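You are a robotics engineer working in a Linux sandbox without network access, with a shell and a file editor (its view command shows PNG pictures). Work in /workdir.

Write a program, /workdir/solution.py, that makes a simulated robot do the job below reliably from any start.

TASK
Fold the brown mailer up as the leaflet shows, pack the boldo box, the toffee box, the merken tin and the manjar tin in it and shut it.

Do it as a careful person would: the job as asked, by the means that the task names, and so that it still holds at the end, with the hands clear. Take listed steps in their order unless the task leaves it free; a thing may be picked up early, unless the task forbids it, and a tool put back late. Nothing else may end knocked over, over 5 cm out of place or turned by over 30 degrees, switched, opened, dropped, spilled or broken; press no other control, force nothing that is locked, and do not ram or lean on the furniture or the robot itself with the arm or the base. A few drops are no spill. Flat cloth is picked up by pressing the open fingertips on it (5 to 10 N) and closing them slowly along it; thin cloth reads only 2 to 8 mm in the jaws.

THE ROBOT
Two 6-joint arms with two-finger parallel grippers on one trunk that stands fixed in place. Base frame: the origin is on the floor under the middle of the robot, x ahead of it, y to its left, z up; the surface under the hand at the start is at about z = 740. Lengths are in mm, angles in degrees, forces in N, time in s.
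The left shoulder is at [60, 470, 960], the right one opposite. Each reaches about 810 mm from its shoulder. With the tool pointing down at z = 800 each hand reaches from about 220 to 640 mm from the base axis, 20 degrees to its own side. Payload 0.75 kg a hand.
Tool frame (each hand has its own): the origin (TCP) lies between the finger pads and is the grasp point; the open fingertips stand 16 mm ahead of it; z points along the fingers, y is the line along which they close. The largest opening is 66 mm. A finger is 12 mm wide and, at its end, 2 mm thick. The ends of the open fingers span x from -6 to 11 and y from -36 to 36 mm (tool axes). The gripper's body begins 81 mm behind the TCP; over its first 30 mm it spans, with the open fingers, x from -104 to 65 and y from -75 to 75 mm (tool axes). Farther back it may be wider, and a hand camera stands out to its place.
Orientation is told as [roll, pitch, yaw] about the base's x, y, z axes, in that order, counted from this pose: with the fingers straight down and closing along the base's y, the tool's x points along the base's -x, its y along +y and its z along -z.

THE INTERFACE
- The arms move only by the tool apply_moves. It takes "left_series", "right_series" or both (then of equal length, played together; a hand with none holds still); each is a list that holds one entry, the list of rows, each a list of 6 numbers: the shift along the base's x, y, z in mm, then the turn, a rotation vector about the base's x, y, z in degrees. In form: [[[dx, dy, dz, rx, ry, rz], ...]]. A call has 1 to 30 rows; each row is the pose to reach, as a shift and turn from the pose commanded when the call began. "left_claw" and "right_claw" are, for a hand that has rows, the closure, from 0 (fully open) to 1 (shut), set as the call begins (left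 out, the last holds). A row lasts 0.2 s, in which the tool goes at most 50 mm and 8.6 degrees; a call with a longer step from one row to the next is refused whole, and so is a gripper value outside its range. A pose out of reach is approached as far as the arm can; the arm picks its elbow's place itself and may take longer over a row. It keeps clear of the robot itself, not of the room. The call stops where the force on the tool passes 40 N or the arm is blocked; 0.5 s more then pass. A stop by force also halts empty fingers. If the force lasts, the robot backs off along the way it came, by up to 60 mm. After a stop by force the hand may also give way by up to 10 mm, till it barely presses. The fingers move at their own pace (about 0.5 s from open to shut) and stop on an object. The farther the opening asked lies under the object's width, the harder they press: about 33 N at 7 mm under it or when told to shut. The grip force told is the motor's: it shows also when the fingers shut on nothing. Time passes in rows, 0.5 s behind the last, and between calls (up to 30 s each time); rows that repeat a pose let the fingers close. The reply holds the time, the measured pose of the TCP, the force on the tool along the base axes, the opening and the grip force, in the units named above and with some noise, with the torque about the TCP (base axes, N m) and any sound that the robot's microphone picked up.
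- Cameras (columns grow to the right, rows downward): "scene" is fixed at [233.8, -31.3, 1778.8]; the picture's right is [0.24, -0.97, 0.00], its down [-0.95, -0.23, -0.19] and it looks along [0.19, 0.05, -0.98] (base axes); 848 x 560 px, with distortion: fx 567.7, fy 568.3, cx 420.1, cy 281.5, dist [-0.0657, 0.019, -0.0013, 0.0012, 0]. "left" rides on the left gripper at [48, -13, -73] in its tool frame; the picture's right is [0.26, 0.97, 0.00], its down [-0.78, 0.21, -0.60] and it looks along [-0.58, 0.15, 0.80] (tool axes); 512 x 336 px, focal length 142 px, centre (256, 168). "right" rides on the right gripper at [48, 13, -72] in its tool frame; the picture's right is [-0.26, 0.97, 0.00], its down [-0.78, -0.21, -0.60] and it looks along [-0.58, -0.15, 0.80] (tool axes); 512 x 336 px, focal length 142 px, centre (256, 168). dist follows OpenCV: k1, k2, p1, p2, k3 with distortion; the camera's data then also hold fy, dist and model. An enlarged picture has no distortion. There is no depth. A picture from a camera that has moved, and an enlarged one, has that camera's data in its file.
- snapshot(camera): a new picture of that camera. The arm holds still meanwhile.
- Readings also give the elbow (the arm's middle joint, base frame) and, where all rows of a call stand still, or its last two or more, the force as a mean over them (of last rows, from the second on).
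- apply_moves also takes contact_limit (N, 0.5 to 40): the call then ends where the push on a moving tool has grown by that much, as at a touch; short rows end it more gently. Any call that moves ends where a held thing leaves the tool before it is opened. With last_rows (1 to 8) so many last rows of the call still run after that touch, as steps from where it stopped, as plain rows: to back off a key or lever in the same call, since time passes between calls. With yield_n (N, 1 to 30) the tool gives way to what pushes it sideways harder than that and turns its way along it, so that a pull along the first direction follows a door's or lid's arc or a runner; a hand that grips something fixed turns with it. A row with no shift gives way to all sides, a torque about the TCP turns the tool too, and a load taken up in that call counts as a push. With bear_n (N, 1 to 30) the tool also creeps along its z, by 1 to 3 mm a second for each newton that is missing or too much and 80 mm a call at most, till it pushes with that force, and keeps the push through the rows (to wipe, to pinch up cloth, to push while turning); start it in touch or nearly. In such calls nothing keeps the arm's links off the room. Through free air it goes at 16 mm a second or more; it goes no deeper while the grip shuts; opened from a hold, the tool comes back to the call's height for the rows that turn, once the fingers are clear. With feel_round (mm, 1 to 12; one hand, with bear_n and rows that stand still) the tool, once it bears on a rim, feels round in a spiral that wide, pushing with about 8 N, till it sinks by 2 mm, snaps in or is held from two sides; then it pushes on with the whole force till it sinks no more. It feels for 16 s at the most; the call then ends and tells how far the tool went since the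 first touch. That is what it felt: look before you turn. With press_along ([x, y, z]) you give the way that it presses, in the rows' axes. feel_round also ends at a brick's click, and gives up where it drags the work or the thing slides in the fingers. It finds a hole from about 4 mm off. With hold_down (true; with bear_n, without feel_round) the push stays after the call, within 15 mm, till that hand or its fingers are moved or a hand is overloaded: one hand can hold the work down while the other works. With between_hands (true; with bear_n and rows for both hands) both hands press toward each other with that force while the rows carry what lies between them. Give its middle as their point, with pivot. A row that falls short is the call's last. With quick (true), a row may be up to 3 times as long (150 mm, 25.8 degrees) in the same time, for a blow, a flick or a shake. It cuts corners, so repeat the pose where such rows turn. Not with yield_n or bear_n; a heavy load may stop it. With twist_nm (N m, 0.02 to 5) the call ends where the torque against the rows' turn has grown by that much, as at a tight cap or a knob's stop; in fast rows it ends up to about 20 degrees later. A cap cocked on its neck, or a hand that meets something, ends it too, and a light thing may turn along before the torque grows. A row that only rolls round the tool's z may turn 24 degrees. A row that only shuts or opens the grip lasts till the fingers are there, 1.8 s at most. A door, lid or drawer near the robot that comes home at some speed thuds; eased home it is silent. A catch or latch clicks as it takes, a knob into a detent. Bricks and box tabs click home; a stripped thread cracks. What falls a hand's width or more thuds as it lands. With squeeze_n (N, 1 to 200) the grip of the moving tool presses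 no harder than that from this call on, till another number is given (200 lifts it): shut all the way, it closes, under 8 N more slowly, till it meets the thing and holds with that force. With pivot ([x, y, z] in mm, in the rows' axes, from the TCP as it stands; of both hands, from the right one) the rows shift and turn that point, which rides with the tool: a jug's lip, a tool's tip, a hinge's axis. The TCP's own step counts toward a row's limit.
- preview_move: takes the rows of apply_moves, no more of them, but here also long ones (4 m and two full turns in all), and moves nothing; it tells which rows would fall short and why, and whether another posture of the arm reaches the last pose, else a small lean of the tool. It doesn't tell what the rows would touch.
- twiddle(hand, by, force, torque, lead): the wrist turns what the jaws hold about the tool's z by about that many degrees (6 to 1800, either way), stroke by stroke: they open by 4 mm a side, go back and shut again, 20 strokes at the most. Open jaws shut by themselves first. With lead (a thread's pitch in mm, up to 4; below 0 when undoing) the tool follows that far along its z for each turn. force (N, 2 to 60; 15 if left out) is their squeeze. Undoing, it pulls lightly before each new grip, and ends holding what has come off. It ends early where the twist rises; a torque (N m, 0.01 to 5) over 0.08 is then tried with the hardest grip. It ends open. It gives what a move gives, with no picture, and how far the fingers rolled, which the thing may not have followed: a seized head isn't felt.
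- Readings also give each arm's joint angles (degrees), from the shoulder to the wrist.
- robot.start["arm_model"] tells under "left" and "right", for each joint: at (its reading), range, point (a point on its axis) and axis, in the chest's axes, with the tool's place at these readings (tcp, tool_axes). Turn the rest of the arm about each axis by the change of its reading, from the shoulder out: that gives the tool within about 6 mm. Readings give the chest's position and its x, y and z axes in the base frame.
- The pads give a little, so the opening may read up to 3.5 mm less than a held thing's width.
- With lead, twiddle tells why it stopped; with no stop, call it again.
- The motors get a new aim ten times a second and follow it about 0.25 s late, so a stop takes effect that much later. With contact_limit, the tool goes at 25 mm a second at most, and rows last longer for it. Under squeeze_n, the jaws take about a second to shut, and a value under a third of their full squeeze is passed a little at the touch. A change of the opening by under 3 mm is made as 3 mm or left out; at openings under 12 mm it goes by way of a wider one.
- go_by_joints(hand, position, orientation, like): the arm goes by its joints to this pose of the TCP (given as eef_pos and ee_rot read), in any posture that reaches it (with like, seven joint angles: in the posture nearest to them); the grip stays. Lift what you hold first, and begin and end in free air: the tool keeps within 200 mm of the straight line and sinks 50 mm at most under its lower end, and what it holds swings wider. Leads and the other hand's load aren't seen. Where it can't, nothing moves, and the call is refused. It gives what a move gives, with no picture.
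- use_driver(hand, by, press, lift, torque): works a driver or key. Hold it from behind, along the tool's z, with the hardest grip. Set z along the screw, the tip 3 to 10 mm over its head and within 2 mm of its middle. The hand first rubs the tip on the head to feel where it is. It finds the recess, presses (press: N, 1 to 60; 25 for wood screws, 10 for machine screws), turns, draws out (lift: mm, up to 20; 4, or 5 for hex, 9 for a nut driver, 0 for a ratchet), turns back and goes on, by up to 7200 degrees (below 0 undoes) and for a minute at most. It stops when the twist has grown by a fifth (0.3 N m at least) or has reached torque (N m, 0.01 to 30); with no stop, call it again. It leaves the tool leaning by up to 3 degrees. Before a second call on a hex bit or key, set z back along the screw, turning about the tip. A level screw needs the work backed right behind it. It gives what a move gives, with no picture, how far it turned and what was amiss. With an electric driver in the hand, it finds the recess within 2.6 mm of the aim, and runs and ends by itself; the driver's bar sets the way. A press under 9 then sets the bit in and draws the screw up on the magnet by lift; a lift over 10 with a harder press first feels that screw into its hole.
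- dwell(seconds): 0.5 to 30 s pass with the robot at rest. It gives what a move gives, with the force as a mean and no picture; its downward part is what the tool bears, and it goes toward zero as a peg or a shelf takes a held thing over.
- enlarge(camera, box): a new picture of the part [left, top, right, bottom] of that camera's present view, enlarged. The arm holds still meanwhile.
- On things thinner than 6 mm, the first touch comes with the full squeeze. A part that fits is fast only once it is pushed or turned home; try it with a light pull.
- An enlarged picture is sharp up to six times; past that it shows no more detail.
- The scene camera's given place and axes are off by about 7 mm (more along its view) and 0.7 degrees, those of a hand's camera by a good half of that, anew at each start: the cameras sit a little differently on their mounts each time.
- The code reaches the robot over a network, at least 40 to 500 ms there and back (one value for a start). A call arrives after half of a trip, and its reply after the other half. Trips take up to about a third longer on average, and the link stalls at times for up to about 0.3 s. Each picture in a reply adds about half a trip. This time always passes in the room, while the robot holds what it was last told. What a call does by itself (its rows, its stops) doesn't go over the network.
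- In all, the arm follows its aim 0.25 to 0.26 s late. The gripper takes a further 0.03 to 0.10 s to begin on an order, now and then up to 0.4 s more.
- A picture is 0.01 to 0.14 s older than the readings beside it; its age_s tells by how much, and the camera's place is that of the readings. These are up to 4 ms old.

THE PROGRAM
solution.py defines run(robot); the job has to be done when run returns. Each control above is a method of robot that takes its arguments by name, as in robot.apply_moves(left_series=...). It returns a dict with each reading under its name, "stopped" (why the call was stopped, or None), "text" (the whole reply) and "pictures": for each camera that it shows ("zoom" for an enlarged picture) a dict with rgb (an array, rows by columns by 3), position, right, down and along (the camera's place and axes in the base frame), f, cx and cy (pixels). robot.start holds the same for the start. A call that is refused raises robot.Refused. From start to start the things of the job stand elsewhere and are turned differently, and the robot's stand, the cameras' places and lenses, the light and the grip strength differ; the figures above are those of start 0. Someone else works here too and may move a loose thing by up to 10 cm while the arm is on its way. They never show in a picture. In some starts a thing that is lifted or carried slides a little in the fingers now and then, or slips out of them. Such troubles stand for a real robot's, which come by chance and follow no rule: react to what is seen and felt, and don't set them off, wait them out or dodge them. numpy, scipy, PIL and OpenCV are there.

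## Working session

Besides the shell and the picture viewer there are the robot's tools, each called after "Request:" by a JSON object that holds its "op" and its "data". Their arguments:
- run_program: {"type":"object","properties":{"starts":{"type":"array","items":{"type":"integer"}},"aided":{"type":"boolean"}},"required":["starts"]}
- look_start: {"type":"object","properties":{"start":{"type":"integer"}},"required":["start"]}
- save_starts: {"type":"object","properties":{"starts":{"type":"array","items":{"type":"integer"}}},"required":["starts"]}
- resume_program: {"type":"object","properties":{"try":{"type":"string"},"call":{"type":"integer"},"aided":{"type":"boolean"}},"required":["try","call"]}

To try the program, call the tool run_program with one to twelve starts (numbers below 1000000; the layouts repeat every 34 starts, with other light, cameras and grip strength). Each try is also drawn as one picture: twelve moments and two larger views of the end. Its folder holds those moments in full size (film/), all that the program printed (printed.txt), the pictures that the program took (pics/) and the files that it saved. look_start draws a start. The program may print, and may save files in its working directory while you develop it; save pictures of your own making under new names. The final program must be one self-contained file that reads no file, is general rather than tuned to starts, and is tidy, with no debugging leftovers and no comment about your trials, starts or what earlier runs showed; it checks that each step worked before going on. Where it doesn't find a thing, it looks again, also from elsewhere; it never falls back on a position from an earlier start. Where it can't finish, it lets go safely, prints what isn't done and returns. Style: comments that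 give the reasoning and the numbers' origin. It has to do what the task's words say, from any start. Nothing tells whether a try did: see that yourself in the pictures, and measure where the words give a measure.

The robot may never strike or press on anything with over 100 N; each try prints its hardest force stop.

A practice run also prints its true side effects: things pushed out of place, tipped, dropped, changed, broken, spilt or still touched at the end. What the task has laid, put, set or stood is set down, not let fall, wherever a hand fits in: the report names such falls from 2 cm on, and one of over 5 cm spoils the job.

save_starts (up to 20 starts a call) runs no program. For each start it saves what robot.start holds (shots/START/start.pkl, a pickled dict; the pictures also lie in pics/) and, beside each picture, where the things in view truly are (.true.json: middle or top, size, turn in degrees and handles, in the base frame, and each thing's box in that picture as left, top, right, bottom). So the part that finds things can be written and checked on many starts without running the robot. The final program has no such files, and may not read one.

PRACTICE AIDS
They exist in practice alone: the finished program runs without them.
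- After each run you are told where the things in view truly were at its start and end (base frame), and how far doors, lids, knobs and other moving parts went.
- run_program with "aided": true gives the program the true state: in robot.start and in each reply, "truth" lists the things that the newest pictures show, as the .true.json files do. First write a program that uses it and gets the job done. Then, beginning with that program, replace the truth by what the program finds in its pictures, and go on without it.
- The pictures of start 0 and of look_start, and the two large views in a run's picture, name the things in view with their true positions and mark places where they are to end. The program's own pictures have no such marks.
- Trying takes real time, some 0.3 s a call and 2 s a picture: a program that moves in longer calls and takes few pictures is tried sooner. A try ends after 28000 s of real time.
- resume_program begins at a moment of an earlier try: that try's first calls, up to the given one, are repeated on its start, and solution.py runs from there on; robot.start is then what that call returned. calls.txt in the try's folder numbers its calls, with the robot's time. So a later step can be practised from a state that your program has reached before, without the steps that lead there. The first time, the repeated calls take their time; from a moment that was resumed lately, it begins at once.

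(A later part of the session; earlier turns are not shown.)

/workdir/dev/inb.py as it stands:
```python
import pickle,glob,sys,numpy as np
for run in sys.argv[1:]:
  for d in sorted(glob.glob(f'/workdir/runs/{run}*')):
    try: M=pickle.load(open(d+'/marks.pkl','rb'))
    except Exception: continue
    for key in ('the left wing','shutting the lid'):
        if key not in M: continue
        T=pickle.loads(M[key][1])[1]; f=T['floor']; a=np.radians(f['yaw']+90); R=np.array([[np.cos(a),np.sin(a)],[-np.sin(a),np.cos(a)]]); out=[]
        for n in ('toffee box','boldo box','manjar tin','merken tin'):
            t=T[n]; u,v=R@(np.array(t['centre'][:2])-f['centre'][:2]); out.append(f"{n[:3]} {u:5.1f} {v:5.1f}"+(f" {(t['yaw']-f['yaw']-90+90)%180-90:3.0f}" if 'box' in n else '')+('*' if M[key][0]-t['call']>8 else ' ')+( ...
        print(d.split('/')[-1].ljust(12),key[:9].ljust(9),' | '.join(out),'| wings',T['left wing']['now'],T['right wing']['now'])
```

```bash
cd /workdir; ls; wc -l src/*.py solution.py; tail -30 solution.py
```

```text
dev
pics
runs
shots
solution.py
src
src_old
start0
tmp
   369 src/p1_base.py
   165 src/p2_model.py
   290 src/p3_vision.py
    81 src/p4_eyes.py
   814 src/p5_job.py
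  1898 solution.py
  3617 total
    job.__dict__.update(_build(obj, robot, {}).__dict__)
Job.__init__ = _job_init
_run = run
def run(robot):
    try: _run(Logged(robot))
    except Exception: log(traceback.format_exc()[-1500:]); builtins.print('EXC', traceback.format_exc()[-300:])



import threading as _th, os as _os, sys as _sys, time as _time, faulthandler as _fh
_inner_run = run
def run(robot):
    """practice only: end the process if it computes for 120 s without a call, or runs past the limit"""
    beat = [_time.time()]; t0 = _time.time()
    class Watched:
        def __getattr__(s, k):
            f = getattr(robot, k)
            if k in ('start', 'Refused'): return f
            def g(*a, **kw):
                beat[0] = None
                try: return f(*a, **kw)
                finally: beat[0] = _time.time()
            return g
    def dog():
        while True:
            _time.sleep(2); b = beat[0]
            if (b and _time.time() - b > 120) or _time.time() - t0 > globals().get('LIMIT', 900):
                _fh.dump_traceback(file=open('dog.txt', 'w')); _os._exit(3)
    _th.Thread(target=dog, daemon=True).start()
    _inner_run(Watched())
```

Request:
{"op": "resume_program", "data": {"try": "096_start17", "call": 619, "aided": true}}

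```text
start 17: the program ran to its end; ended at 1516 s after 121 calls; force stops 0; side effects: none; picture: runs/097_start17/film.png
truly, at the start (base frame, mm): brown mailer middle [323.0, 120.0, 741.0], turned -112.0 degrees; boldo box middle [545.0, 337.0, 755.0], turned 161.0 degrees; brown mailer inside top [327.0, 118.0, 743.0], turned -112.0 degrees; toffee box middle [393.0, 392.0, 751.0], turned -172.0 degrees; merken tin middle [335.0, -331.0, 755.0], turned 109.0 degrees; manjar tin middle [310.0, -199.0, 755.0], turned 62.0 degrees; brown mailer right back ear middle [356.0, -28.0, 741.0], turned to 0.0 degrees (shut 90.0, open 0.0); brown mailer right outer wall middle [274.0, -4.0, 741.0], turned to -0.0 degrees (shut 90.0, open 0.0); brown mailer right wall top middle [262.0, -35.0, 741.0], turned to 0.0 degrees (shut 90.0, open 0.0); brown mailer right lid wing middle [440.0, -49.0, 741.0], turned to 0.0 degrees (shut 90.0, open 0.0); brown mailer right inner wall middle [250.0, -65.0, 741.0], turned to 0.0 degrees (shut 90.0, open 0.0); brown mailer back wall middle [403.0, 88.0, 741.0], turned to -0.0 degrees (shut 90.0, open 0.0); brown mailer lid middle [482.0, 57.0, 741.0], turned to -0.0 degrees (shut 90.0, open 0.0); brown mailer right front ear middle [198.0, 35.0, 741.0], turned to -0.0 degrees (shut 90.0, open 0.0); brown mailer left front ear middle [291.0, 267.0, 741.0], turned to -0.0 degrees (shut 90.0, open 0.0); brown mailer left outer wall middle [372.0, 243.0, 741.0], turned to -0.0 degrees (shut 90.0, open 0.0)
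truly, at the end (base frame, mm): brown mailer middle [409.0, 12.0, 741.0], turned -89.0 degrees; boldo box middle [410.0, 24.0, 758.0], turned 2.0 degrees; brown mailer inside top [413.0, 12.0, 743.0], turned -89.0 degrees; toffee box middle [411.0, 66.0, 754.0], turned -179.0 degrees; merken tin middle [387.0, -31.0, 758.0], turned 140.0 degrees; manjar tin middle [437.0, -33.0, 758.0], turned 88.0 degrees; brown mailer left lid wing middle [466.0, 126.0, 856.0], turned to 0.0 degrees (shut 90.0, open 0.0); brown mailer right lid wing middle [469.0, -101.0, 856.0], turned to 0.0 degrees (shut 90.0, open 0.0); brown mailer left wall top middle [408.0, 112.0, 801.0], turned to 83.3 degrees (shut 90.0, open 0.0); brown mailer tuck flap middle [469.0, 12.0, 936.0], turned to -0.0 degrees (shut 90.0, open 0.0); brown mailer right wall top middle [410.0, -88.0, 801.0], turned to 81.2 degrees (shut 90.0, open 0.0); brown mailer left outer wall middle [408.0, 115.0, 771.0], turned to 89.6 degrees (shut 90.0, open 0.0); brown mailer left inner wall middle [408.0, 108.0, 772.0], turned to 95.9 degrees (shut 90.0, open 0.0); brown mailer right outer wall middle [410.0, -92.0, 771.0], turned to 89.6 degrees (shut 90.0, open 0.0); brown mailer right front ear middle [379.0, -89.0, 770.0], turned to 89.5 degrees (shut 90.0, open 0.0); brown mailer lid middle [467.0, 12.0, 855.0], turned to -0.4 degrees (shut 90.0, open 0.0)
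truly, parts that move: brown mailer right back ear turns from 90 (shut) to 0 (open) degrees: 0 at the start, -1.3 to 136.9 on the way, 89.5 at the end; brown mailer right outer wall turns from 90 (shut) to 0 (open) degrees: -0 at the start, -0 to 90 on the way, 89.6 at the end; brown mailer right wall top turns from 90 (shut) to 0 (open) degrees: 0 at the start, -0.3 to 134.9 on the way, 81.2 at the end; brown mailer right lid wing turns from 90 (shut) to 0 (open) degrees: 0 at the start, 0 to 0.1 on the way, 0 at the end; brown mailer right inner wall turns from 90 (shut) to 0 (open) degrees: 0 at the start, -0.4 to 108.4 on the way, 98 at the end; brown mailer back wall turns from 90 (shut) to 0 (open) degrees: -0 at the start, -0 to 136.4 on the way, 89.4 at the end; brown mailer lid turns from 90 (shut) to 0 (open) degrees: -0 at the start, -0.8 to 0.8 on the way, -0.4 at the end; brown mailer right front ear turns from 90 (shut) to 0 (open) degrees: -0 at the start, -1.3 to 133 on the way, 89.5 at the end
The mailer is folded, packed and shut.
```

```bash
cd /workdir; python3 dev/bs.py 097; python3 dev/inb.py 097; cat src/p1_base.py
```

```text
097_start17  dy   9.0 | grip z  8.9 | low z 15.7 e 2.9 F  8 | slid z 21.2 e 1.5 F -6 | set z 17.6 e 4.8 F  8 | tof, bol v 51 -2
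097_start17  the left  tof   2.9  54.0   0  | bol   1.2  12.0   1  | man  27.2 -45.5  | mer -22.7 -42.6  | wings 0.0 0.0
import re

import cv2
import numpy as np
from scipy.ndimage import map_coordinates
from scipy.spatial.transform import Rotation

X, Y, Z = np.eye(3)
DOWN = np.diag([-1.0, 1, -1])       # tool axes with the fingers straight down, closing along y
TIP = np.array([2.5, 0, 16.0])      # midway between the fingertips, in tool axes
TABLE = 740.0
OPEN = 66.0
HANDS = ('left', 'right')
SIDE = {'left': 1, 'right': -1}
HAND = {1: 'left', -1: 'right'}
NO_OFFSET = (np.zeros(3), np.eye(3))


class Failed(Exception):
    """A step could not be done; the text says which."""


def vec(*a):
    return np.array(a, float)


def unit(v):
    return v / np.linalg.norm(v)


def rot(axis, deg=1.0):
    """Rotation matrix of the rotation vector axis * deg (degrees)."""
    x, y, z = np.radians(np.asarray(axis, float) * deg)
    a = (x * x + y * y + z * z) ** 0.5 + 1e-12
    k = np.array([[0, -z, y], [z, 0, -x], [-y, x, 0]]) / a
    return np.eye(3) + np.sin(a) * k + (1 - np.cos(a)) * k @ k


def rvec(R):
    return np.degrees(Rotation.from_matrix(R).as_rotvec())


def cross(a, b):
    return a[..., [1, 2, 0]] * b[..., [2, 0, 1]] - a[..., [2, 0, 1]] * b[..., [1, 2, 0]]


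def refine(misses, x, prior, spread, tolerances):
    """Gauss-Newton steps on misses (in units of their noise), with x held near its prior. Each step
    discounts the misses beyond its tolerance. Returns x and its remaining spread."""
    for tolerance in tolerances:
        r = misses(x)
        J = np.column_stack([(misses(x + 0.01 * step) - r) / 0.01 for step in np.diag(spread)])
        weight = 1 / (1 + (r / tolerance) ** 2)
        inverse = np.linalg.inv(J.T @ (weight[:, None] * J) + np.eye(len(x)))
        x = x - spread * (inverse @ (J.T @ (weight * r) + (x - prior) / spread))
    return x, spread * np.sqrt(np.diag(inverse))


def tool(azimuth, tilt, spin=0.0):
    """Tool axes with the fingers tilted from straight down toward the azimuth, then spun about
    themselves. With no spin the jaws close sideways, at +-90 in the plane of the tilt."""
    return rot(Z, azimuth) @ rot(Y, -tilt) @ DOWN @ rot(Z, spin)


def given_pose(picture):
    """A camera's place and its axes (right, down, along) as the robot tells them."""
    axes = np.column_stack([picture['right'], picture['down'], picture['along']])
    return np.array(picture['position'], float), Rotation.from_matrix(axes).as_matrix()


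# ---------------------------------------------------------------- the arms

class Arm:
    """One arm: where its tool truly is for given readings, and what to command to get there."""

    JOINTS = [0, 1, 3, 4, 5, 6]     # the third of the seven listed joints is a dummy
    # Corrections to the readings, with their expected size: joint zeros (deg), give under
    # gravity (deg per N m), the hand camera's seat (mm, deg) and the arm's foot (mm, deg).
    PRIOR = np.r_[np.zeros(6), 0, 0.25, 0.2, 0, 0, np.zeros(12)]
    SPREAD = np.r_[1, 1, 1, 3, 3, 3, 0.1, 0.2, 0.3, 0.3, 0.3, 3, 3, 3, 0.4, 0.4, 0.4, 10, 10, 10, 0.6, 0.6, 0.6]
    GIVE = vec(0.7, 0.16, 0.14, 0.85, 0.35, 2.0)     # of the joints' servos, degrees per N m

    def __init__(self, hand, start):
        model = start['arm_model'][hand]
        chest = np.array(start['chest position'], float)
        self.hand = hand
        self.zero = np.array(model['at'])[self.JOINTS]
        self.range = np.array(model['range'])[self.JOINTS]
        self.points = np.array(model['point'])[self.JOINTS] + chest
        self.axes = np.array([unit(a) for a in np.array(model['axis'])[self.JOINTS]])
        self.tcp = np.array(model['tcp']) + chest
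        self.tcp_axes = Rotation.from_matrix(np.array(model['tool_axes']).T).as_matrix()
        self.wrist = self.tcp_axes.T @ (self.tcp - self.points[4]) + TIP     # from the wrist to the tip
        self.fix = self.PRIOR.copy()
        self.parked = self.solve(self.chain, vec(350, 320 * SIDE[hand], 910), DOWN, self.zero)
        self.read(start)
        self.restart()

    def chain(self, q):
        """Tip, tool axes, Jacobian (per degree) and gravity torques at joint angles q."""
        R, t, A, P = np.eye(3), np.zeros(3), np.zeros((6, 3)), np.zeros((6, 3))
        for i in range(6):
            A[i], P[i] = R @ self.axes[i], R @ self.points[i] + t
            r = rot(self.axes[i], q[i] - self.zero[i])
            t, R = t + R @ (self.points[i] - r @ self.points[i]), R @ r
        tcp, R = R @ self.tcp + t, R @ self.tcp_axes
        tip = tcp + R @ TIP
        # Link masses (kg) and their middles, estimated for an arm of this size.
        mass = vec(0, 0.8, 0.35, 0.4, 0.15, 0.65)
        middle = np.array([P[0], 0.3 * P[1] + 0.7 * P[2], (P[2] + P[3]) / 2, (P[3] + P[4]) / 2,
                           P[4] + 45 * R[:, 2], tcp + R @ vec(-15, 0, -105)])
        lever = np.cumsum((mass[:, None] * middle)[::-1], 0)[::-1] - np.cumsum(mass[::-1])[::-1, None] * P
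        gravity = 9.81e-3 * (A * cross(lever, -Z)).sum(1)
        return tip, R, np.vstack([np.radians(cross(A, tip - P)).T, A.T]), gravity

    def true(self, q, fix=None):
        """Like chain, for where the tool truly is when the joints read q."""
        fix = self.fix if fix is None else fix
        gravity = self.chain(q)[3]
        tip, R, J, _ = self.chain(q + fix[:6] + np.r_[0, fix[6:11]] * gravity)
        foot, turn = self.points[1], rot(fix[20:23])
        return foot + turn @ (tip - foot) + fix[17:20], turn @ R, J, gravity

    @staticmethod
    def solve(model, tip, R, q):
        """Joint angles near q at which the model reaches the pose, or None."""
        for _ in range(25):
            p, Q, J, _ = model(q)
            miss = np.r_[tip - p, rvec(R @ Q.T)]
            if np.abs(miss).max() < 0.02:
                return q
            step = np.linalg.solve(J.T @ J + 1e-5 * np.eye(6), J.T @ miss)
            q = q + step * min(1, 25 / np.abs(step).max())
        return None

    def reach(self, tip, R, q, margin):
        """Joint readings for a true pose, or None if it lies within so many degrees of a joint's stop."""
        q = self.solve(self.true, tip, R, q)
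        inside = q is not None and (q > self.range[:, 0] + margin).all() and (q < self.range[:, 1] - margin).all()
        return q if inside else None

    def posture(self, tip, R, flipped):
        """Joint readings for a true pose, with the wrist bent its usual way or the other; or None."""
        wrist = tip - R @ self.wrist
        q = self.solve(self.chain, wrist + DOWN @ self.wrist, DOWN, self.zero)
        for roll, spin in ((0, 0), (70, 0), (-70, 0), (0, 120), (140, -120), (-140, 120)):
            found = None if q is None else self.solve(self.true, tip, R, np.r_[q[:3], roll, 50, spin])
            if found is not None:
                if (found[4] < 0) != flipped:
                    found = found * (1, 1, 1, 1, -1, 1) + (0, 0, 0, 180, 0, 180)
                return self.reach(tip, R, (found + 180) % 360 - 180, 4)
        return None

    def read(self, reply):
        R = Rotation.from_euler('xyz', reply[self.hand + '_ee_rot'], degrees=True).as_matrix() @ DOWN
        self.reading = (np.array(reply[self.hand + '_eef_pos']) + R @ TIP, R)
        joints = np.array(reply[self.hand + '_joint angles'])[self.JOINTS]
        q = self.solve(self.chain, *self.reading, joints)
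        self.q = joints if q is None else q
        self.tip, self.R = self.true(self.q)[:2]
        self.force = np.array(reply[self.hand + '_contact_force'])
        self.width = reply[self.hand + '_gripper_width']

    def restart(self):
        """Take the present pose as the aim."""
        self.aim, self.push = (self.tip, self.R), np.zeros(3)
        self.aim_q, self.strain, self.drag = self.q.copy(), np.zeros(6), np.zeros(6)
        self.rebase()

    def rebase(self):
        """At the start and after a stop, the robot counts from the present pose and itself allows for the sag."""
        tip, R = self.command_for(self.q, 0, 0, NO_OFFSET)
        self.command, self.offset = self.reading, (self.reading[0] - tip, self.reading[1] @ R.T)

    def strain_for(self, q, push):
        """How far the soft joints must be commanded beyond q for the tip to push with that force."""
        return self.GIVE * (np.degrees(self.chain(q)[2][:3].T) @ push / 1000)

    def command_for(self, q, strain, drag, offset=None):
        """The pose to command so that the joints come to rest at q. Each joint stops short by its
        friction on the side it comes from (drag, -1 to 1) and sags under gravity. The numbers
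        (degrees, and degrees per N m) were fitted to readings of free moves."""
        gravity = self.chain(q)[3]
        friction = vec(0.09, 0.28 + 0.07 * abs(gravity[1]), 0.45, 0.22, 0.2, 0.18)
        tip, R = self.chain(q + strain + friction * drag - vec(0, 0.15, 0.07, 0.4, 0.25, 0) * gravity)[:2]
        shift, turn = offset or self.offset
        return tip + shift, turn @ R

    def learn(self):
        """In free air, what is left between aim and pose is an offset of the command."""
        tip, R = self.chain(self.aim_q)[:2]
        self.offset = (self.offset[0] + tip - self.reading[0], R @ self.reading[1].T @ self.offset[1])
        self.aim_q = self.q.copy()

    def seat(self, picture):
        """The hand camera's nominal place and axes, from the tip and in tool axes."""
        tip, R = self.reading
        place, axes = given_pose(picture)
        return R.T @ (place - tip), R.T @ axes

    def camera(self, q, seat, fix=None):
        """The hand camera's true place and axes."""
        fix = self.fix if fix is None else fix
        tip, R = self.true(q, fix)[:2]
        return tip + R @ (seat[0] + fix[11:14]), R @ rot(fix[14:17]) @ seat[1]

    def calibrate(self, sights):
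        """Fit the corrections to (joints, seat, measured camera pose); returns the misses in mm."""
        def misses(fix):
            poses = [(self.camera(q, seat, fix), seen) for q, seat, seen in sights]
            return np.array([np.r_[p - seen[0], 3 * rvec(R @ seen[1].T)] for (p, R), seen in poses])

        # A picture places the camera to about 0.4 mm; one degree counts as 3 mm.
        self.correct(refine(lambda f: misses(f).ravel() / 0.4, self.fix, self.PRIOR, self.SPREAD, (30, 4, 2.5, 2.5))[0])
        return np.linalg.norm(misses(self.fix), axis=1)

    def correct(self, fix):
        self.fix = fix
        self.tip, self.R = self.true(self.q)[:2]
        self.aim = self.true(self.aim_q)[:2]


class Rig:
    """Moves the fingertips along paths given in true coordinates."""

    def __init__(self, robot):
        self.robot = robot
        self.arm = {h: Arm(h, robot.start) for h in HANDS}
        self.clicks = 0

    def take(self, reply):
        if 'left_eef_pos' in reply:
            for arm in self.arm.values():
                arm.read(reply)
        self.clicks += sum(line.count('click') for line in reply['text'].split('\n') if line.startswith('heard'))
        return reply

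    def plan(self, ways, speed):
        """Rows for each hand. A way point is (tip, axes) or (tip, axes, force to push with);
        None keeps the tip or the axes as they are."""
        last = {h: (a.aim, a.push, a.aim_q, a.strain, a.drag) for h, a in self.arm.items() if h in ways}
        rows = {h: [] for h in ways}
        for i in range(max(len(w) for w in ways.values())):
            legs = {}
            for h, way in ways.items():
                (p0, R0), f0 = last[h][:2]
                p1, R1, f1 = (*way[min(i, len(way) - 1)], np.zeros(3))[:3]
                legs[h] = (np.zeros(3) if p1 is None else p1 - p0, np.zeros(3) if R1 is None else rvec(R1 @ R0.T), f1 - f0)
            # A row lasts 0.2 s; 6.5 degrees leave room under the limit of 8.6 for friction's share.
            count = max(max(np.linalg.norm(leg, axis=1) / (0.2 * speed, 6.5, 5)) for leg in legs.values())
            count = max(1, int(np.ceil(count - 1e-6)))
            for h, (shift, turn, rise) in legs.items():
                for _ in range(count):
                    (p, R), push, q0, strain0, drag = last[h]
                    pose, push = (p + shift / count, rot(turn, 1 / count) @ R), push + rise / count
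                    q = self.arm[h].reach(*pose, q0, 1)
                    if q is None:
                        raise Failed(f'the {h} hand cannot reach {np.round(pose[0])}')
                    strain = self.arm[h].strain_for(q, push)
                    last[h] = (pose, push, q, strain, np.clip(drag + (q + strain - q0 - strain0) / 0.04, -1, 1))
                    rows[h].append(last[h])
        return rows

    def move(self, ways, speed=100, jaws=None, hold=0, free=False, carrying=False, **options):
        """Play way points of one or both hands, and then hold rows more. jaws is the opening in mm for
        the first hand, or a dict; free says that the move ends touching nothing, so that its miss can
        be learned from."""
        rows = {h: r + r[-1:] * hold for h, r in self.plan(ways, speed).items()}
        jaws = {} if jaws is None else jaws if isinstance(jaws, dict) else {next(iter(ways)): jaws}
        options |= {h + '_claw': float(np.clip(1 - width / OPEN, 0, 1)) for h, width in jaws.items()}
        for _ in range(40):
            steps = self.commands(rows)
            for h, step in steps.items():
                tip, R = self.arm[h].command
                options[h + '_series'] = [[np.r_[p - Q @ TIP - tip + R @ TIP, rvec(Q @ R.T)].tolist() for _, (p, Q) in step[:30]]]
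            reply = self.take(self.robot.apply_moves(**options))
            stop = reply['stopped']
            if stop and (carrying or 'left the tool' not in stop):
                for arm in self.arm.values():
                    arm.restart()
                raise Failed(f'the move was stopped: {stop}')
            # Card that gives way between the fingers is told as a lost load; the move then goes on.
            row = re.search(r'in row (\d+)', reply['text']) if stop else None
            done = max(1, int(row[1]) - 1) if row else 30
            for h, step in steps.items():
                arm = self.arm[h]
                (arm.aim, arm.push, arm.aim_q, arm.strain, arm.drag), arm.command = step[:done][-1]
                if f'{h} hand out of reach' in reply['text']:
                    if np.linalg.norm(arm.tip - arm.aim[0]) > 40:
                        arm.restart()
                        raise Failed(f'the {h} hand was kept from its way')
                    free = False
                    arm.rebase()
            rows = {h: [row for row, _ in step[done:]] for h, step in steps.items()}
            rest = len(next(iter(rows.values())))
            if stop:        # a stop takes the push off both hands
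                for h, arm in self.arm.items():
                    rows[h] = rows.get(h) or [(arm.aim, arm.push, arm.aim_q, arm.strain, arm.drag)] * max(rest, 1)
                    arm.rebase()
            elif not rest:
                break
        for h in ways if free else ():
            self.arm[h].learn()

    def commands(self, rows):
        """Each row with its command. Rows that the corrections make longer than 50 mm or 8.6 degrees are split."""
        steps = {h: [(row, self.arm[h].command_for(*row[2:])) for row in r] for h, r in rows.items()}
        out = {h: [] for h in steps}
        last = {h: self.arm[h].command for h in steps}
        for both in zip(*steps.values()):
            legs = {h: (p - last[h][0], rvec(R @ last[h][1].T)) for h, (_, (p, R)) in zip(steps, both)}
            parts = 1 + int(max(max(np.linalg.norm(d) / 46, np.linalg.norm(w) / 8.4) for d, w in legs.values()))
            for h, (row, command) in zip(steps, both):
                out[h] += [(row, (last[h][0] + legs[h][0] * k / parts, rot(legs[h][1], k / parts) @ last[h][1]))
                           for k in range(1, parts + 1)]
                last[h] = command
        return out

    def swing(self, hand, q, halvings=3):
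        """Go by the joints to the angles q, through free air; a way that is refused as too wide is halved."""
        arm = self.arm[hand]
        if np.abs(q - arm.aim_q).max() < 3:
            return
        tip, R = arm.command_for(q, 0, 0, NO_OFFSET)
        angles = Rotation.from_matrix(R @ DOWN).as_euler('xyz', degrees=True)
        try:
            reply = self.take(self.robot.go_by_joints(hand=hand, position=(tip - R @ TIP).tolist(),
                                                      orientation=angles.tolist(), like=np.insert(q, 2, 0).tolist()))
        except self.robot.Refused:
            if not halvings:
                raise Failed(f'the {hand} arm finds no way to {np.round(tip)}')
            half = (arm.aim_q + q) / 2
            half[4] = np.copysign(max(abs(half[4]), 12), half[4])       # a straight wrist has no clear posture
            self.swing(hand, half, halvings - 1)
            return self.swing(hand, q, halvings - 1)
        arm.restart()
        if reply['stopped']:
            raise Failed(f'the {hand} arm was stopped on its way')
        arm.command, arm.offset, arm.aim, arm.aim_q = (tip, R), NO_OFFSET, arm.true(q)[:2], q

    def park(self, hand):
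        """Take the hand up and aside, out of the other's way and of the scene camera's view."""
        arm = self.arm[hand]
        self.swing(hand, np.r_[arm.parked[:3], arm.aim_q[3:]])

    def travel(self, hand, tip, R, flipped=False):
        """Bring the hand to a pose in free air. The wrist is turned round at the parking place."""
        arm = self.arm[hand]
        q = arm.posture(tip, R, flipped)
        if q is None:
            raise Failed(f'the {hand} hand cannot reach {np.round(tip)}')
        if np.abs(q - arm.aim_q)[3:].max() > 45:
            self.park(hand)
            self.swing(hand, np.r_[arm.parked[:3], q[3:]])
        self.swing(hand, q)

    def settle(self, hand, within=0.8):
        """Repeat the last aim in free air till the tip is that close to it."""
        for _ in range(3):
            if np.linalg.norm(self.arm[hand].tip - self.arm[hand].aim[0]) > within:
                self.move({hand: [(None, None)]}, free=True)

    def approach(self, hand, way, jaws, flipped=False):
        """Come to the end of a way through free air, by the joints to its beginning."""
        self.travel(hand, *way[0][:2], flipped)
        self.move({hand: way}, 150, jaws, free=True, squeeze_n=200)

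    def wait(self, seconds):
        self.take(self.robot.dwell(seconds=seconds))
```

```bash
cd /workdir; cat src/p2_model.py src/p4_eyes.py
```

```text
# ---------------------------------------------------------------- the mailer

# Flat blank, measured in enlarged pictures: u runs from the floor's middle toward the lid, v to the
# left, w up from the card's middle plane. A panel: its parent, a point and the direction of its
# crease (a positive turn folds it up), and its outline; the left half is given, the right mirrored.
CARD = 2.8
FRONT, LID, TUCK, TUCK_END = 56.5, 115.4, 225.0, 276.5          # creases along u
WING, EAR, OUTER, TOP, INNER, INNER_END = 91.8, 99.8, 103.4, 162.3, 169.0, 224.5    # along v
FRONT_END = 114.0
HALF_SHUT = {'lid': 75, 'tuck': 101}        # the tuck is inside the front wall, down to the goods' tops
ACROSS = {
    'floor': (None, None, None, [(FRONT, OUTER), (-FRONT, OUTER)]),
    'front': ('floor', (-FRONT, 0), Y, [(-FRONT, EAR), (-FRONT_END, EAR), (-FRONT_END, 11), (-106, 7), (-104, 0)]),
    'back': ('floor', (FRONT, 0), -Y, [(LID, EAR), (FRONT, EAR)]),
    'lid': ('back', (LID, 0), -Y, [(TUCK, WING), (LID, WING)]),
    'tuck': ('lid', (TUCK, 0), -Y, [(TUCK_END, 66), (274.9, 74), (270.3, 80.8), (263.5, 85.4), (255.5, 87), (TUCK, 87)]),
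}
SIDEWAYS = {
    'front ear': ('front', (0, EAR), X, [(-59.5, EAR), (-59.5, 146.5), (-64, 151), (-97, 151), (-111, 127), (-112.5, EAR)]),
    'back ear': ('back', (0, EAR), X, [(112.5, EAR), (111, 127), (97, 151), (64, 151), (59.5, 146.5), (59.5, EAR)]),
    'outer': ('floor', (0, OUTER), X, [(57.5, OUTER), (57.5, TOP), (-57.5, TOP), (-57.5, OUTER)]),
    'top': ('outer', (0, TOP), X, [(53.5, TOP), (53.5, INNER), (-53.5, INNER), (-53.5, TOP)]),
    'inner': ('top', (0, INNER), X, [(53.2, INNER), (50, INNER_END), (-50, INNER_END), (-53.2, INNER)]),
    'wing': ('lid', (0, WING), X, [(218, WING), (200, 141), (164, 141), (141, 127), (129.5, 116.5), (122, 107), (116.5, WING)]),
}


def all_panels():
    panels = {}
    for name, (parent, point, axis, half) in ACROSS.items():
        panels[name] = (parent, point, axis, np.array(half + [(u, -v) for u, v in half[::-1] if v]))
    for hand, s in SIDE.items():
        for name, (parent, point, axis, outline) in SIDEWAYS.items():
            parent = parent if parent in ACROSS else f'{hand} {parent}'
            panels[f'{hand} {name}'] = (parent, (0, s * point[1]), s * axis, np.array(outline[::s]) * (1, s))
    return panels


def rim(step=5):
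    """Points along the panels' outlines: their panels' numbers, and for each its (u, v) with those
    1 mm inward and 1 mm along."""
    numbers, points = [], []
    for number, (_, _, _, outline) in enumerate(PANELS.values()):
        for a, b in zip(outline, np.roll(outline, -1, 0)):
            count, (du, dv) = int(np.linalg.norm(b - a) / step), unit(b - a)
            numbers += [number] * count
            points += [a + (b - a) * (k + 0.5) / count + [(0, 0), (-dv, du), (du, dv)] for k in range(count)]
    return np.array(numbers), np.array(points)


def panel_map():
    """The panels' numbers on a 1 mm grid of (u + 300, v + 300); -1 is no card."""
    grid = np.full((600, 600), -1, np.int16)
    for number, (_, _, _, outline) in enumerate(PANELS.values()):
        cv2.fillPoly(grid, [np.int32(16 * (outline[:, ::-1] + 300))], number, shift=4)
    return grid


PANELS = all_panels()
RIM_PANEL, RIM = rim()
PANEL_MAP = panel_map()
CORNER_SPLITS = np.cumsum([len(panel[3]) for panel in PANELS.values()])[:-1]


class Mailer:
    """Where the mailer lies and how far each crease is folded."""

    def __init__(self, origin, yaw, folds=None):
        self.origin, self.yaw = np.array(origin, float), yaw       # the table under the floor's middle
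        self.folds = {name: 0.0 for name in PANELS if name != 'floor'} | (folds or {})
        self.frames = {}

    def but(self, folds):
        return Mailer(self.origin, self.yaw, self.folds | folds)

    def moved(self, x, y, turn):
        return Mailer(self.origin + (x, y, 0), self.yaw + turn, self.folds)

    def at(self, u, v, z=0.0):
        """A point given in the mailer's own axes, z above the table."""
        return self.origin + rot(Z, self.yaw) @ vec(u, v, z)

    def along(self, u, v, z=0.0):
        return rot(Z, self.yaw) @ vec(u, v, z)

    def own(self, point):
        return rot(Z, -self.yaw) @ (point - self.origin)

    def frame(self, name):
        """Turn and shift that take a panel's flat (u, v, w) to the base frame."""
        if name not in self.frames:
            parent, point, axis, _ = PANELS[name]
            if parent is None:
                self.frames[name] = rot(Z, self.yaw), self.origin + CARD / 2 * Z
            else:
                R, t = self.frame(parent)
                turn, point = rot(axis, self.folds[name]), vec(*point, 0)
                self.frames[name] = R @ turn, t + R @ (point - turn @ point)
        return self.frames[name]

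    def on(self, name, u, v, w=0.0):
        R, t = self.frame(name)
        return R @ vec(u, v, w) + t

    def corners(self):
        return np.vstack([panel[3] @ self.frame(name)[0].T[:2] + self.frame(name)[1] for name, panel in PANELS.items()])

    def outline(self, eye):
        """For each rim point, on the face that is turned to the eye: itself, and the points 1 mm
        inward and 1 mm along the rim."""
        R, t = (np.array(a)[RIM_PANEL] for a in zip(*map(self.frame, PANELS)))
        face = np.sign(((eye - t) * R[:, :, 2]).sum(1))
        return RIM @ R[:, :, :2].transpose(0, 2, 1) + (t + CARD / 2 * face[:, None] * R[:, :, 2])[:, None]

    def first_hit(self, eye, points):
        """How far in front of each point the card is first met from the eye (below 0: behind it),
        and the normal of the panel that is met."""
        length = np.linalg.norm(points - eye, axis=1)
        ahead, normals = np.full(len(points), -1e3), np.zeros_like(points)
        for number, name in enumerate(PANELS):
            R, t = self.frame(name)
            start, rays = (eye - t) @ R, (points - eye) @ R
            share = (np.copysign(CARD / 2, start[2]) - start[2]) / (rays[:, 2] + 1e-9)
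            cell = np.clip(start[:2] + share[:, None] * rays[:, :2] + 300.5, 0, 599).astype(int)
            hit = (PANEL_MAP[cell[:, 0], cell[:, 1]] == number) & (share > 0) & ((1 - share) * length > ahead)
            ahead[hit], normals[hit] = ((1 - share) * length)[hit], R[:, 2] * np.sign(start[2])
        return ahead, normals

    def shows(self, eye):
        """Which rim points show as an edge: those that are not hidden or seen edge-on, and beyond
        which no card goes on in about the same plane."""
        points, inward, _ = self.outline(eye).transpose(1, 0, 2)
        ahead, normals = self.first_hit(eye, points + 2 * (inward - points))
        beyond, others = self.first_hit(eye, points - 4.5 * (inward - points))
        flush = (np.abs(beyond) < 8) & ((normals * others).sum(1) > 0.85)
        slant = (normals * (eye - points)).sum(1) / np.linalg.norm(eye - points, axis=1)
        return (np.abs(ahead) < 1) & (beyond < 12) & ~flush & (slant > 0.12)


# ---------------------------------------------------------------- the goods

# Length, width and height; the tins are round.
GOODS = {'toffee box': (66, 40, 22), 'boldo box': (70, 42, 30), 'manjar tin': (50, 50, 30), 'merken tin': (42, 42, 30)}


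class Good:
    """A box or tin: its middle, the way its length points, and which of its three sizes
    now are its length, width and height (it may have tumbled)."""

    def __init__(self, name, centre, yaw, order=(0, 1, 2)):
        self.name, self.centre, self.yaw, self.order = name, np.array(centre, float), yaw, order
        self.length, self.width, self.height = (GOODS[name][k] for k in order)
        self.round = 'tin' in name and order[2] == 2

    def shape(self):
        """Points that span it, from its middle and in its own axes."""
        if 'tin' in self.name:
            points = [(np.cos(a), np.sin(a), z) for a in np.radians(np.arange(0, 360, 15)) for z in (-1, 1)]
        else:
            points = [(x, y, z) for x in (-1, 1) for y in (-1, 1) for z in (-1, 1)]
        return (np.array(points) * GOODS[self.name] / 2)[:, self.order]

    def points(self):
        return self.centre + self.shape() @ rot(Z, self.yaw).T


class Eyes:
    """The three cameras, and what is learned about them on the flat blank."""

    def __init__(self, rig):
        self.rig = rig
        pictures = rig.robot.start['pictures']
        self.lens = {camera: dict(picture, rgb=np.zeros_like(picture['rgb'])) for camera, picture in pictures.items()}
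        self.seat = {hand: rig.arm[hand].seat(pictures[hand]) for hand in HANDS}
        self.scene = given_pose(pictures['scene'])
        self.card = {}          # the card's colour in each camera
        self.packed = []        # the goods last seen in the box

    def pose(self, camera):
        if camera == 'scene':
            return self.scene
        return self.rig.arm[camera].camera(self.rig.arm[camera].q, self.seat[camera])

    def view(self, camera, points=None):
        """A new picture, enlarged on the points if there are any."""
        if points is not None:
            whole = View(self.lens[camera], self.pose(camera))
            pixels, size = whole.pixels(points), vec(*whole.rgb.shape[1::-1])
            box = np.r_[(pixels.min(0) - 12).clip(0, size), (pixels.max(0) + 12).clip(0, size)].astype(int)
            if min(box[2:] - box[:2]) > 30:
                return View(self.rig.take(self.rig.robot.enlarge(camera=camera, box=box.tolist()))['pictures']['zoom'], self.pose(camera))
        return View(self.rig.take(self.rig.robot.snapshot(camera=camera))['pictures'][camera], self.pose(camera))

    def calibrate(self, hand, blank, poses):
        """Show the blank to the hand's camera from those of the poses that are in reach, and fit the
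        arm's corrections."""
        arm, shots = self.rig.arm[hand], []
        for tip, R, flipped in poses:
            if arm.posture(tip, R, flipped) is not None:
                self.rig.travel(hand, tip, R, flipped)
                shots.append((self.view(hand), arm.q))
        self.rig.park(hand)
        self.fit_arm(hand, blank, shots)
        self.card[hand] = np.median([view.card for view, _ in shots], 0)

    def fit_arm(self, hand, blank, shots):
        """A picture may be misread while its pose is unsure. So each is read again from the pose that
        all the others give it, and the reading that meets the most edges counts."""
        arm, seat, sights, counts = self.rig.arm[hand], self.seat[hand], {}, {}
        for again, doubt in enumerate((2, 2) if hand in self.card else (8, 4, 2)):
            for k, (view, q) in enumerate(shots):
                if again and len(sights) > 1:
                    arm.calibrate([sight for j, sight in sights.items() if j != k])
                view.pose = arm.camera(q, seat)
                pose, count = place_camera(view, blank, doubt)
                if count > max(90, 0.95 * counts.get(k, 0)):
                    sights[k], counts[k] = (q, seat, pose), count
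        if len(sights) < max(2, len(shots) / 2) or np.median(arm.calibrate(list(sights.values()))) > 3:
            raise Failed(f'the {hand} camera does not see the blank where it should lie')

    def place_scene(self, blank):
        """Correct the scene camera's pose on the blank."""
        view = self.view('scene', blank.outline(self.scene[0])[:, 0])
        pose, count = place_camera(view, blank, 2)
        if count > 90:
            self.scene = pose

    def measure(self, cameras, before, expected):
        """The mailer as the cameras see it now. Where it has moved, the enlarged pictures may have
        cut it off, so new ones are taken."""
        for _ in range(4):
            around = np.vstack([before.corners(), before.but(expected).corners()])
            views = {camera: self.view(camera, around) for camera in cameras}
            found, share = read_mailer(list(views.values()), before, expected)
            if share > 0.7 and np.linalg.norm(found.origin - before.origin) < 20:
                # The smallest top shows 750 mm2 of its colour; the red tin's rim adds up to 450 of yellow.
                areas = [areas_inside(view, found, self.card[camera]) for camera, view in views.items()]
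                self.packed = [name for name in GOODS if np.median([area[name] for area in areas]) > 500]
                return found
            before = found
        raise Failed('the mailer is not seen clearly')

    def good(self, camera, name, floor=0.0):
        found, miss = find_good(self.view(camera), name, self.card[camera], floor)
        return found if miss < 3.5 else None
```

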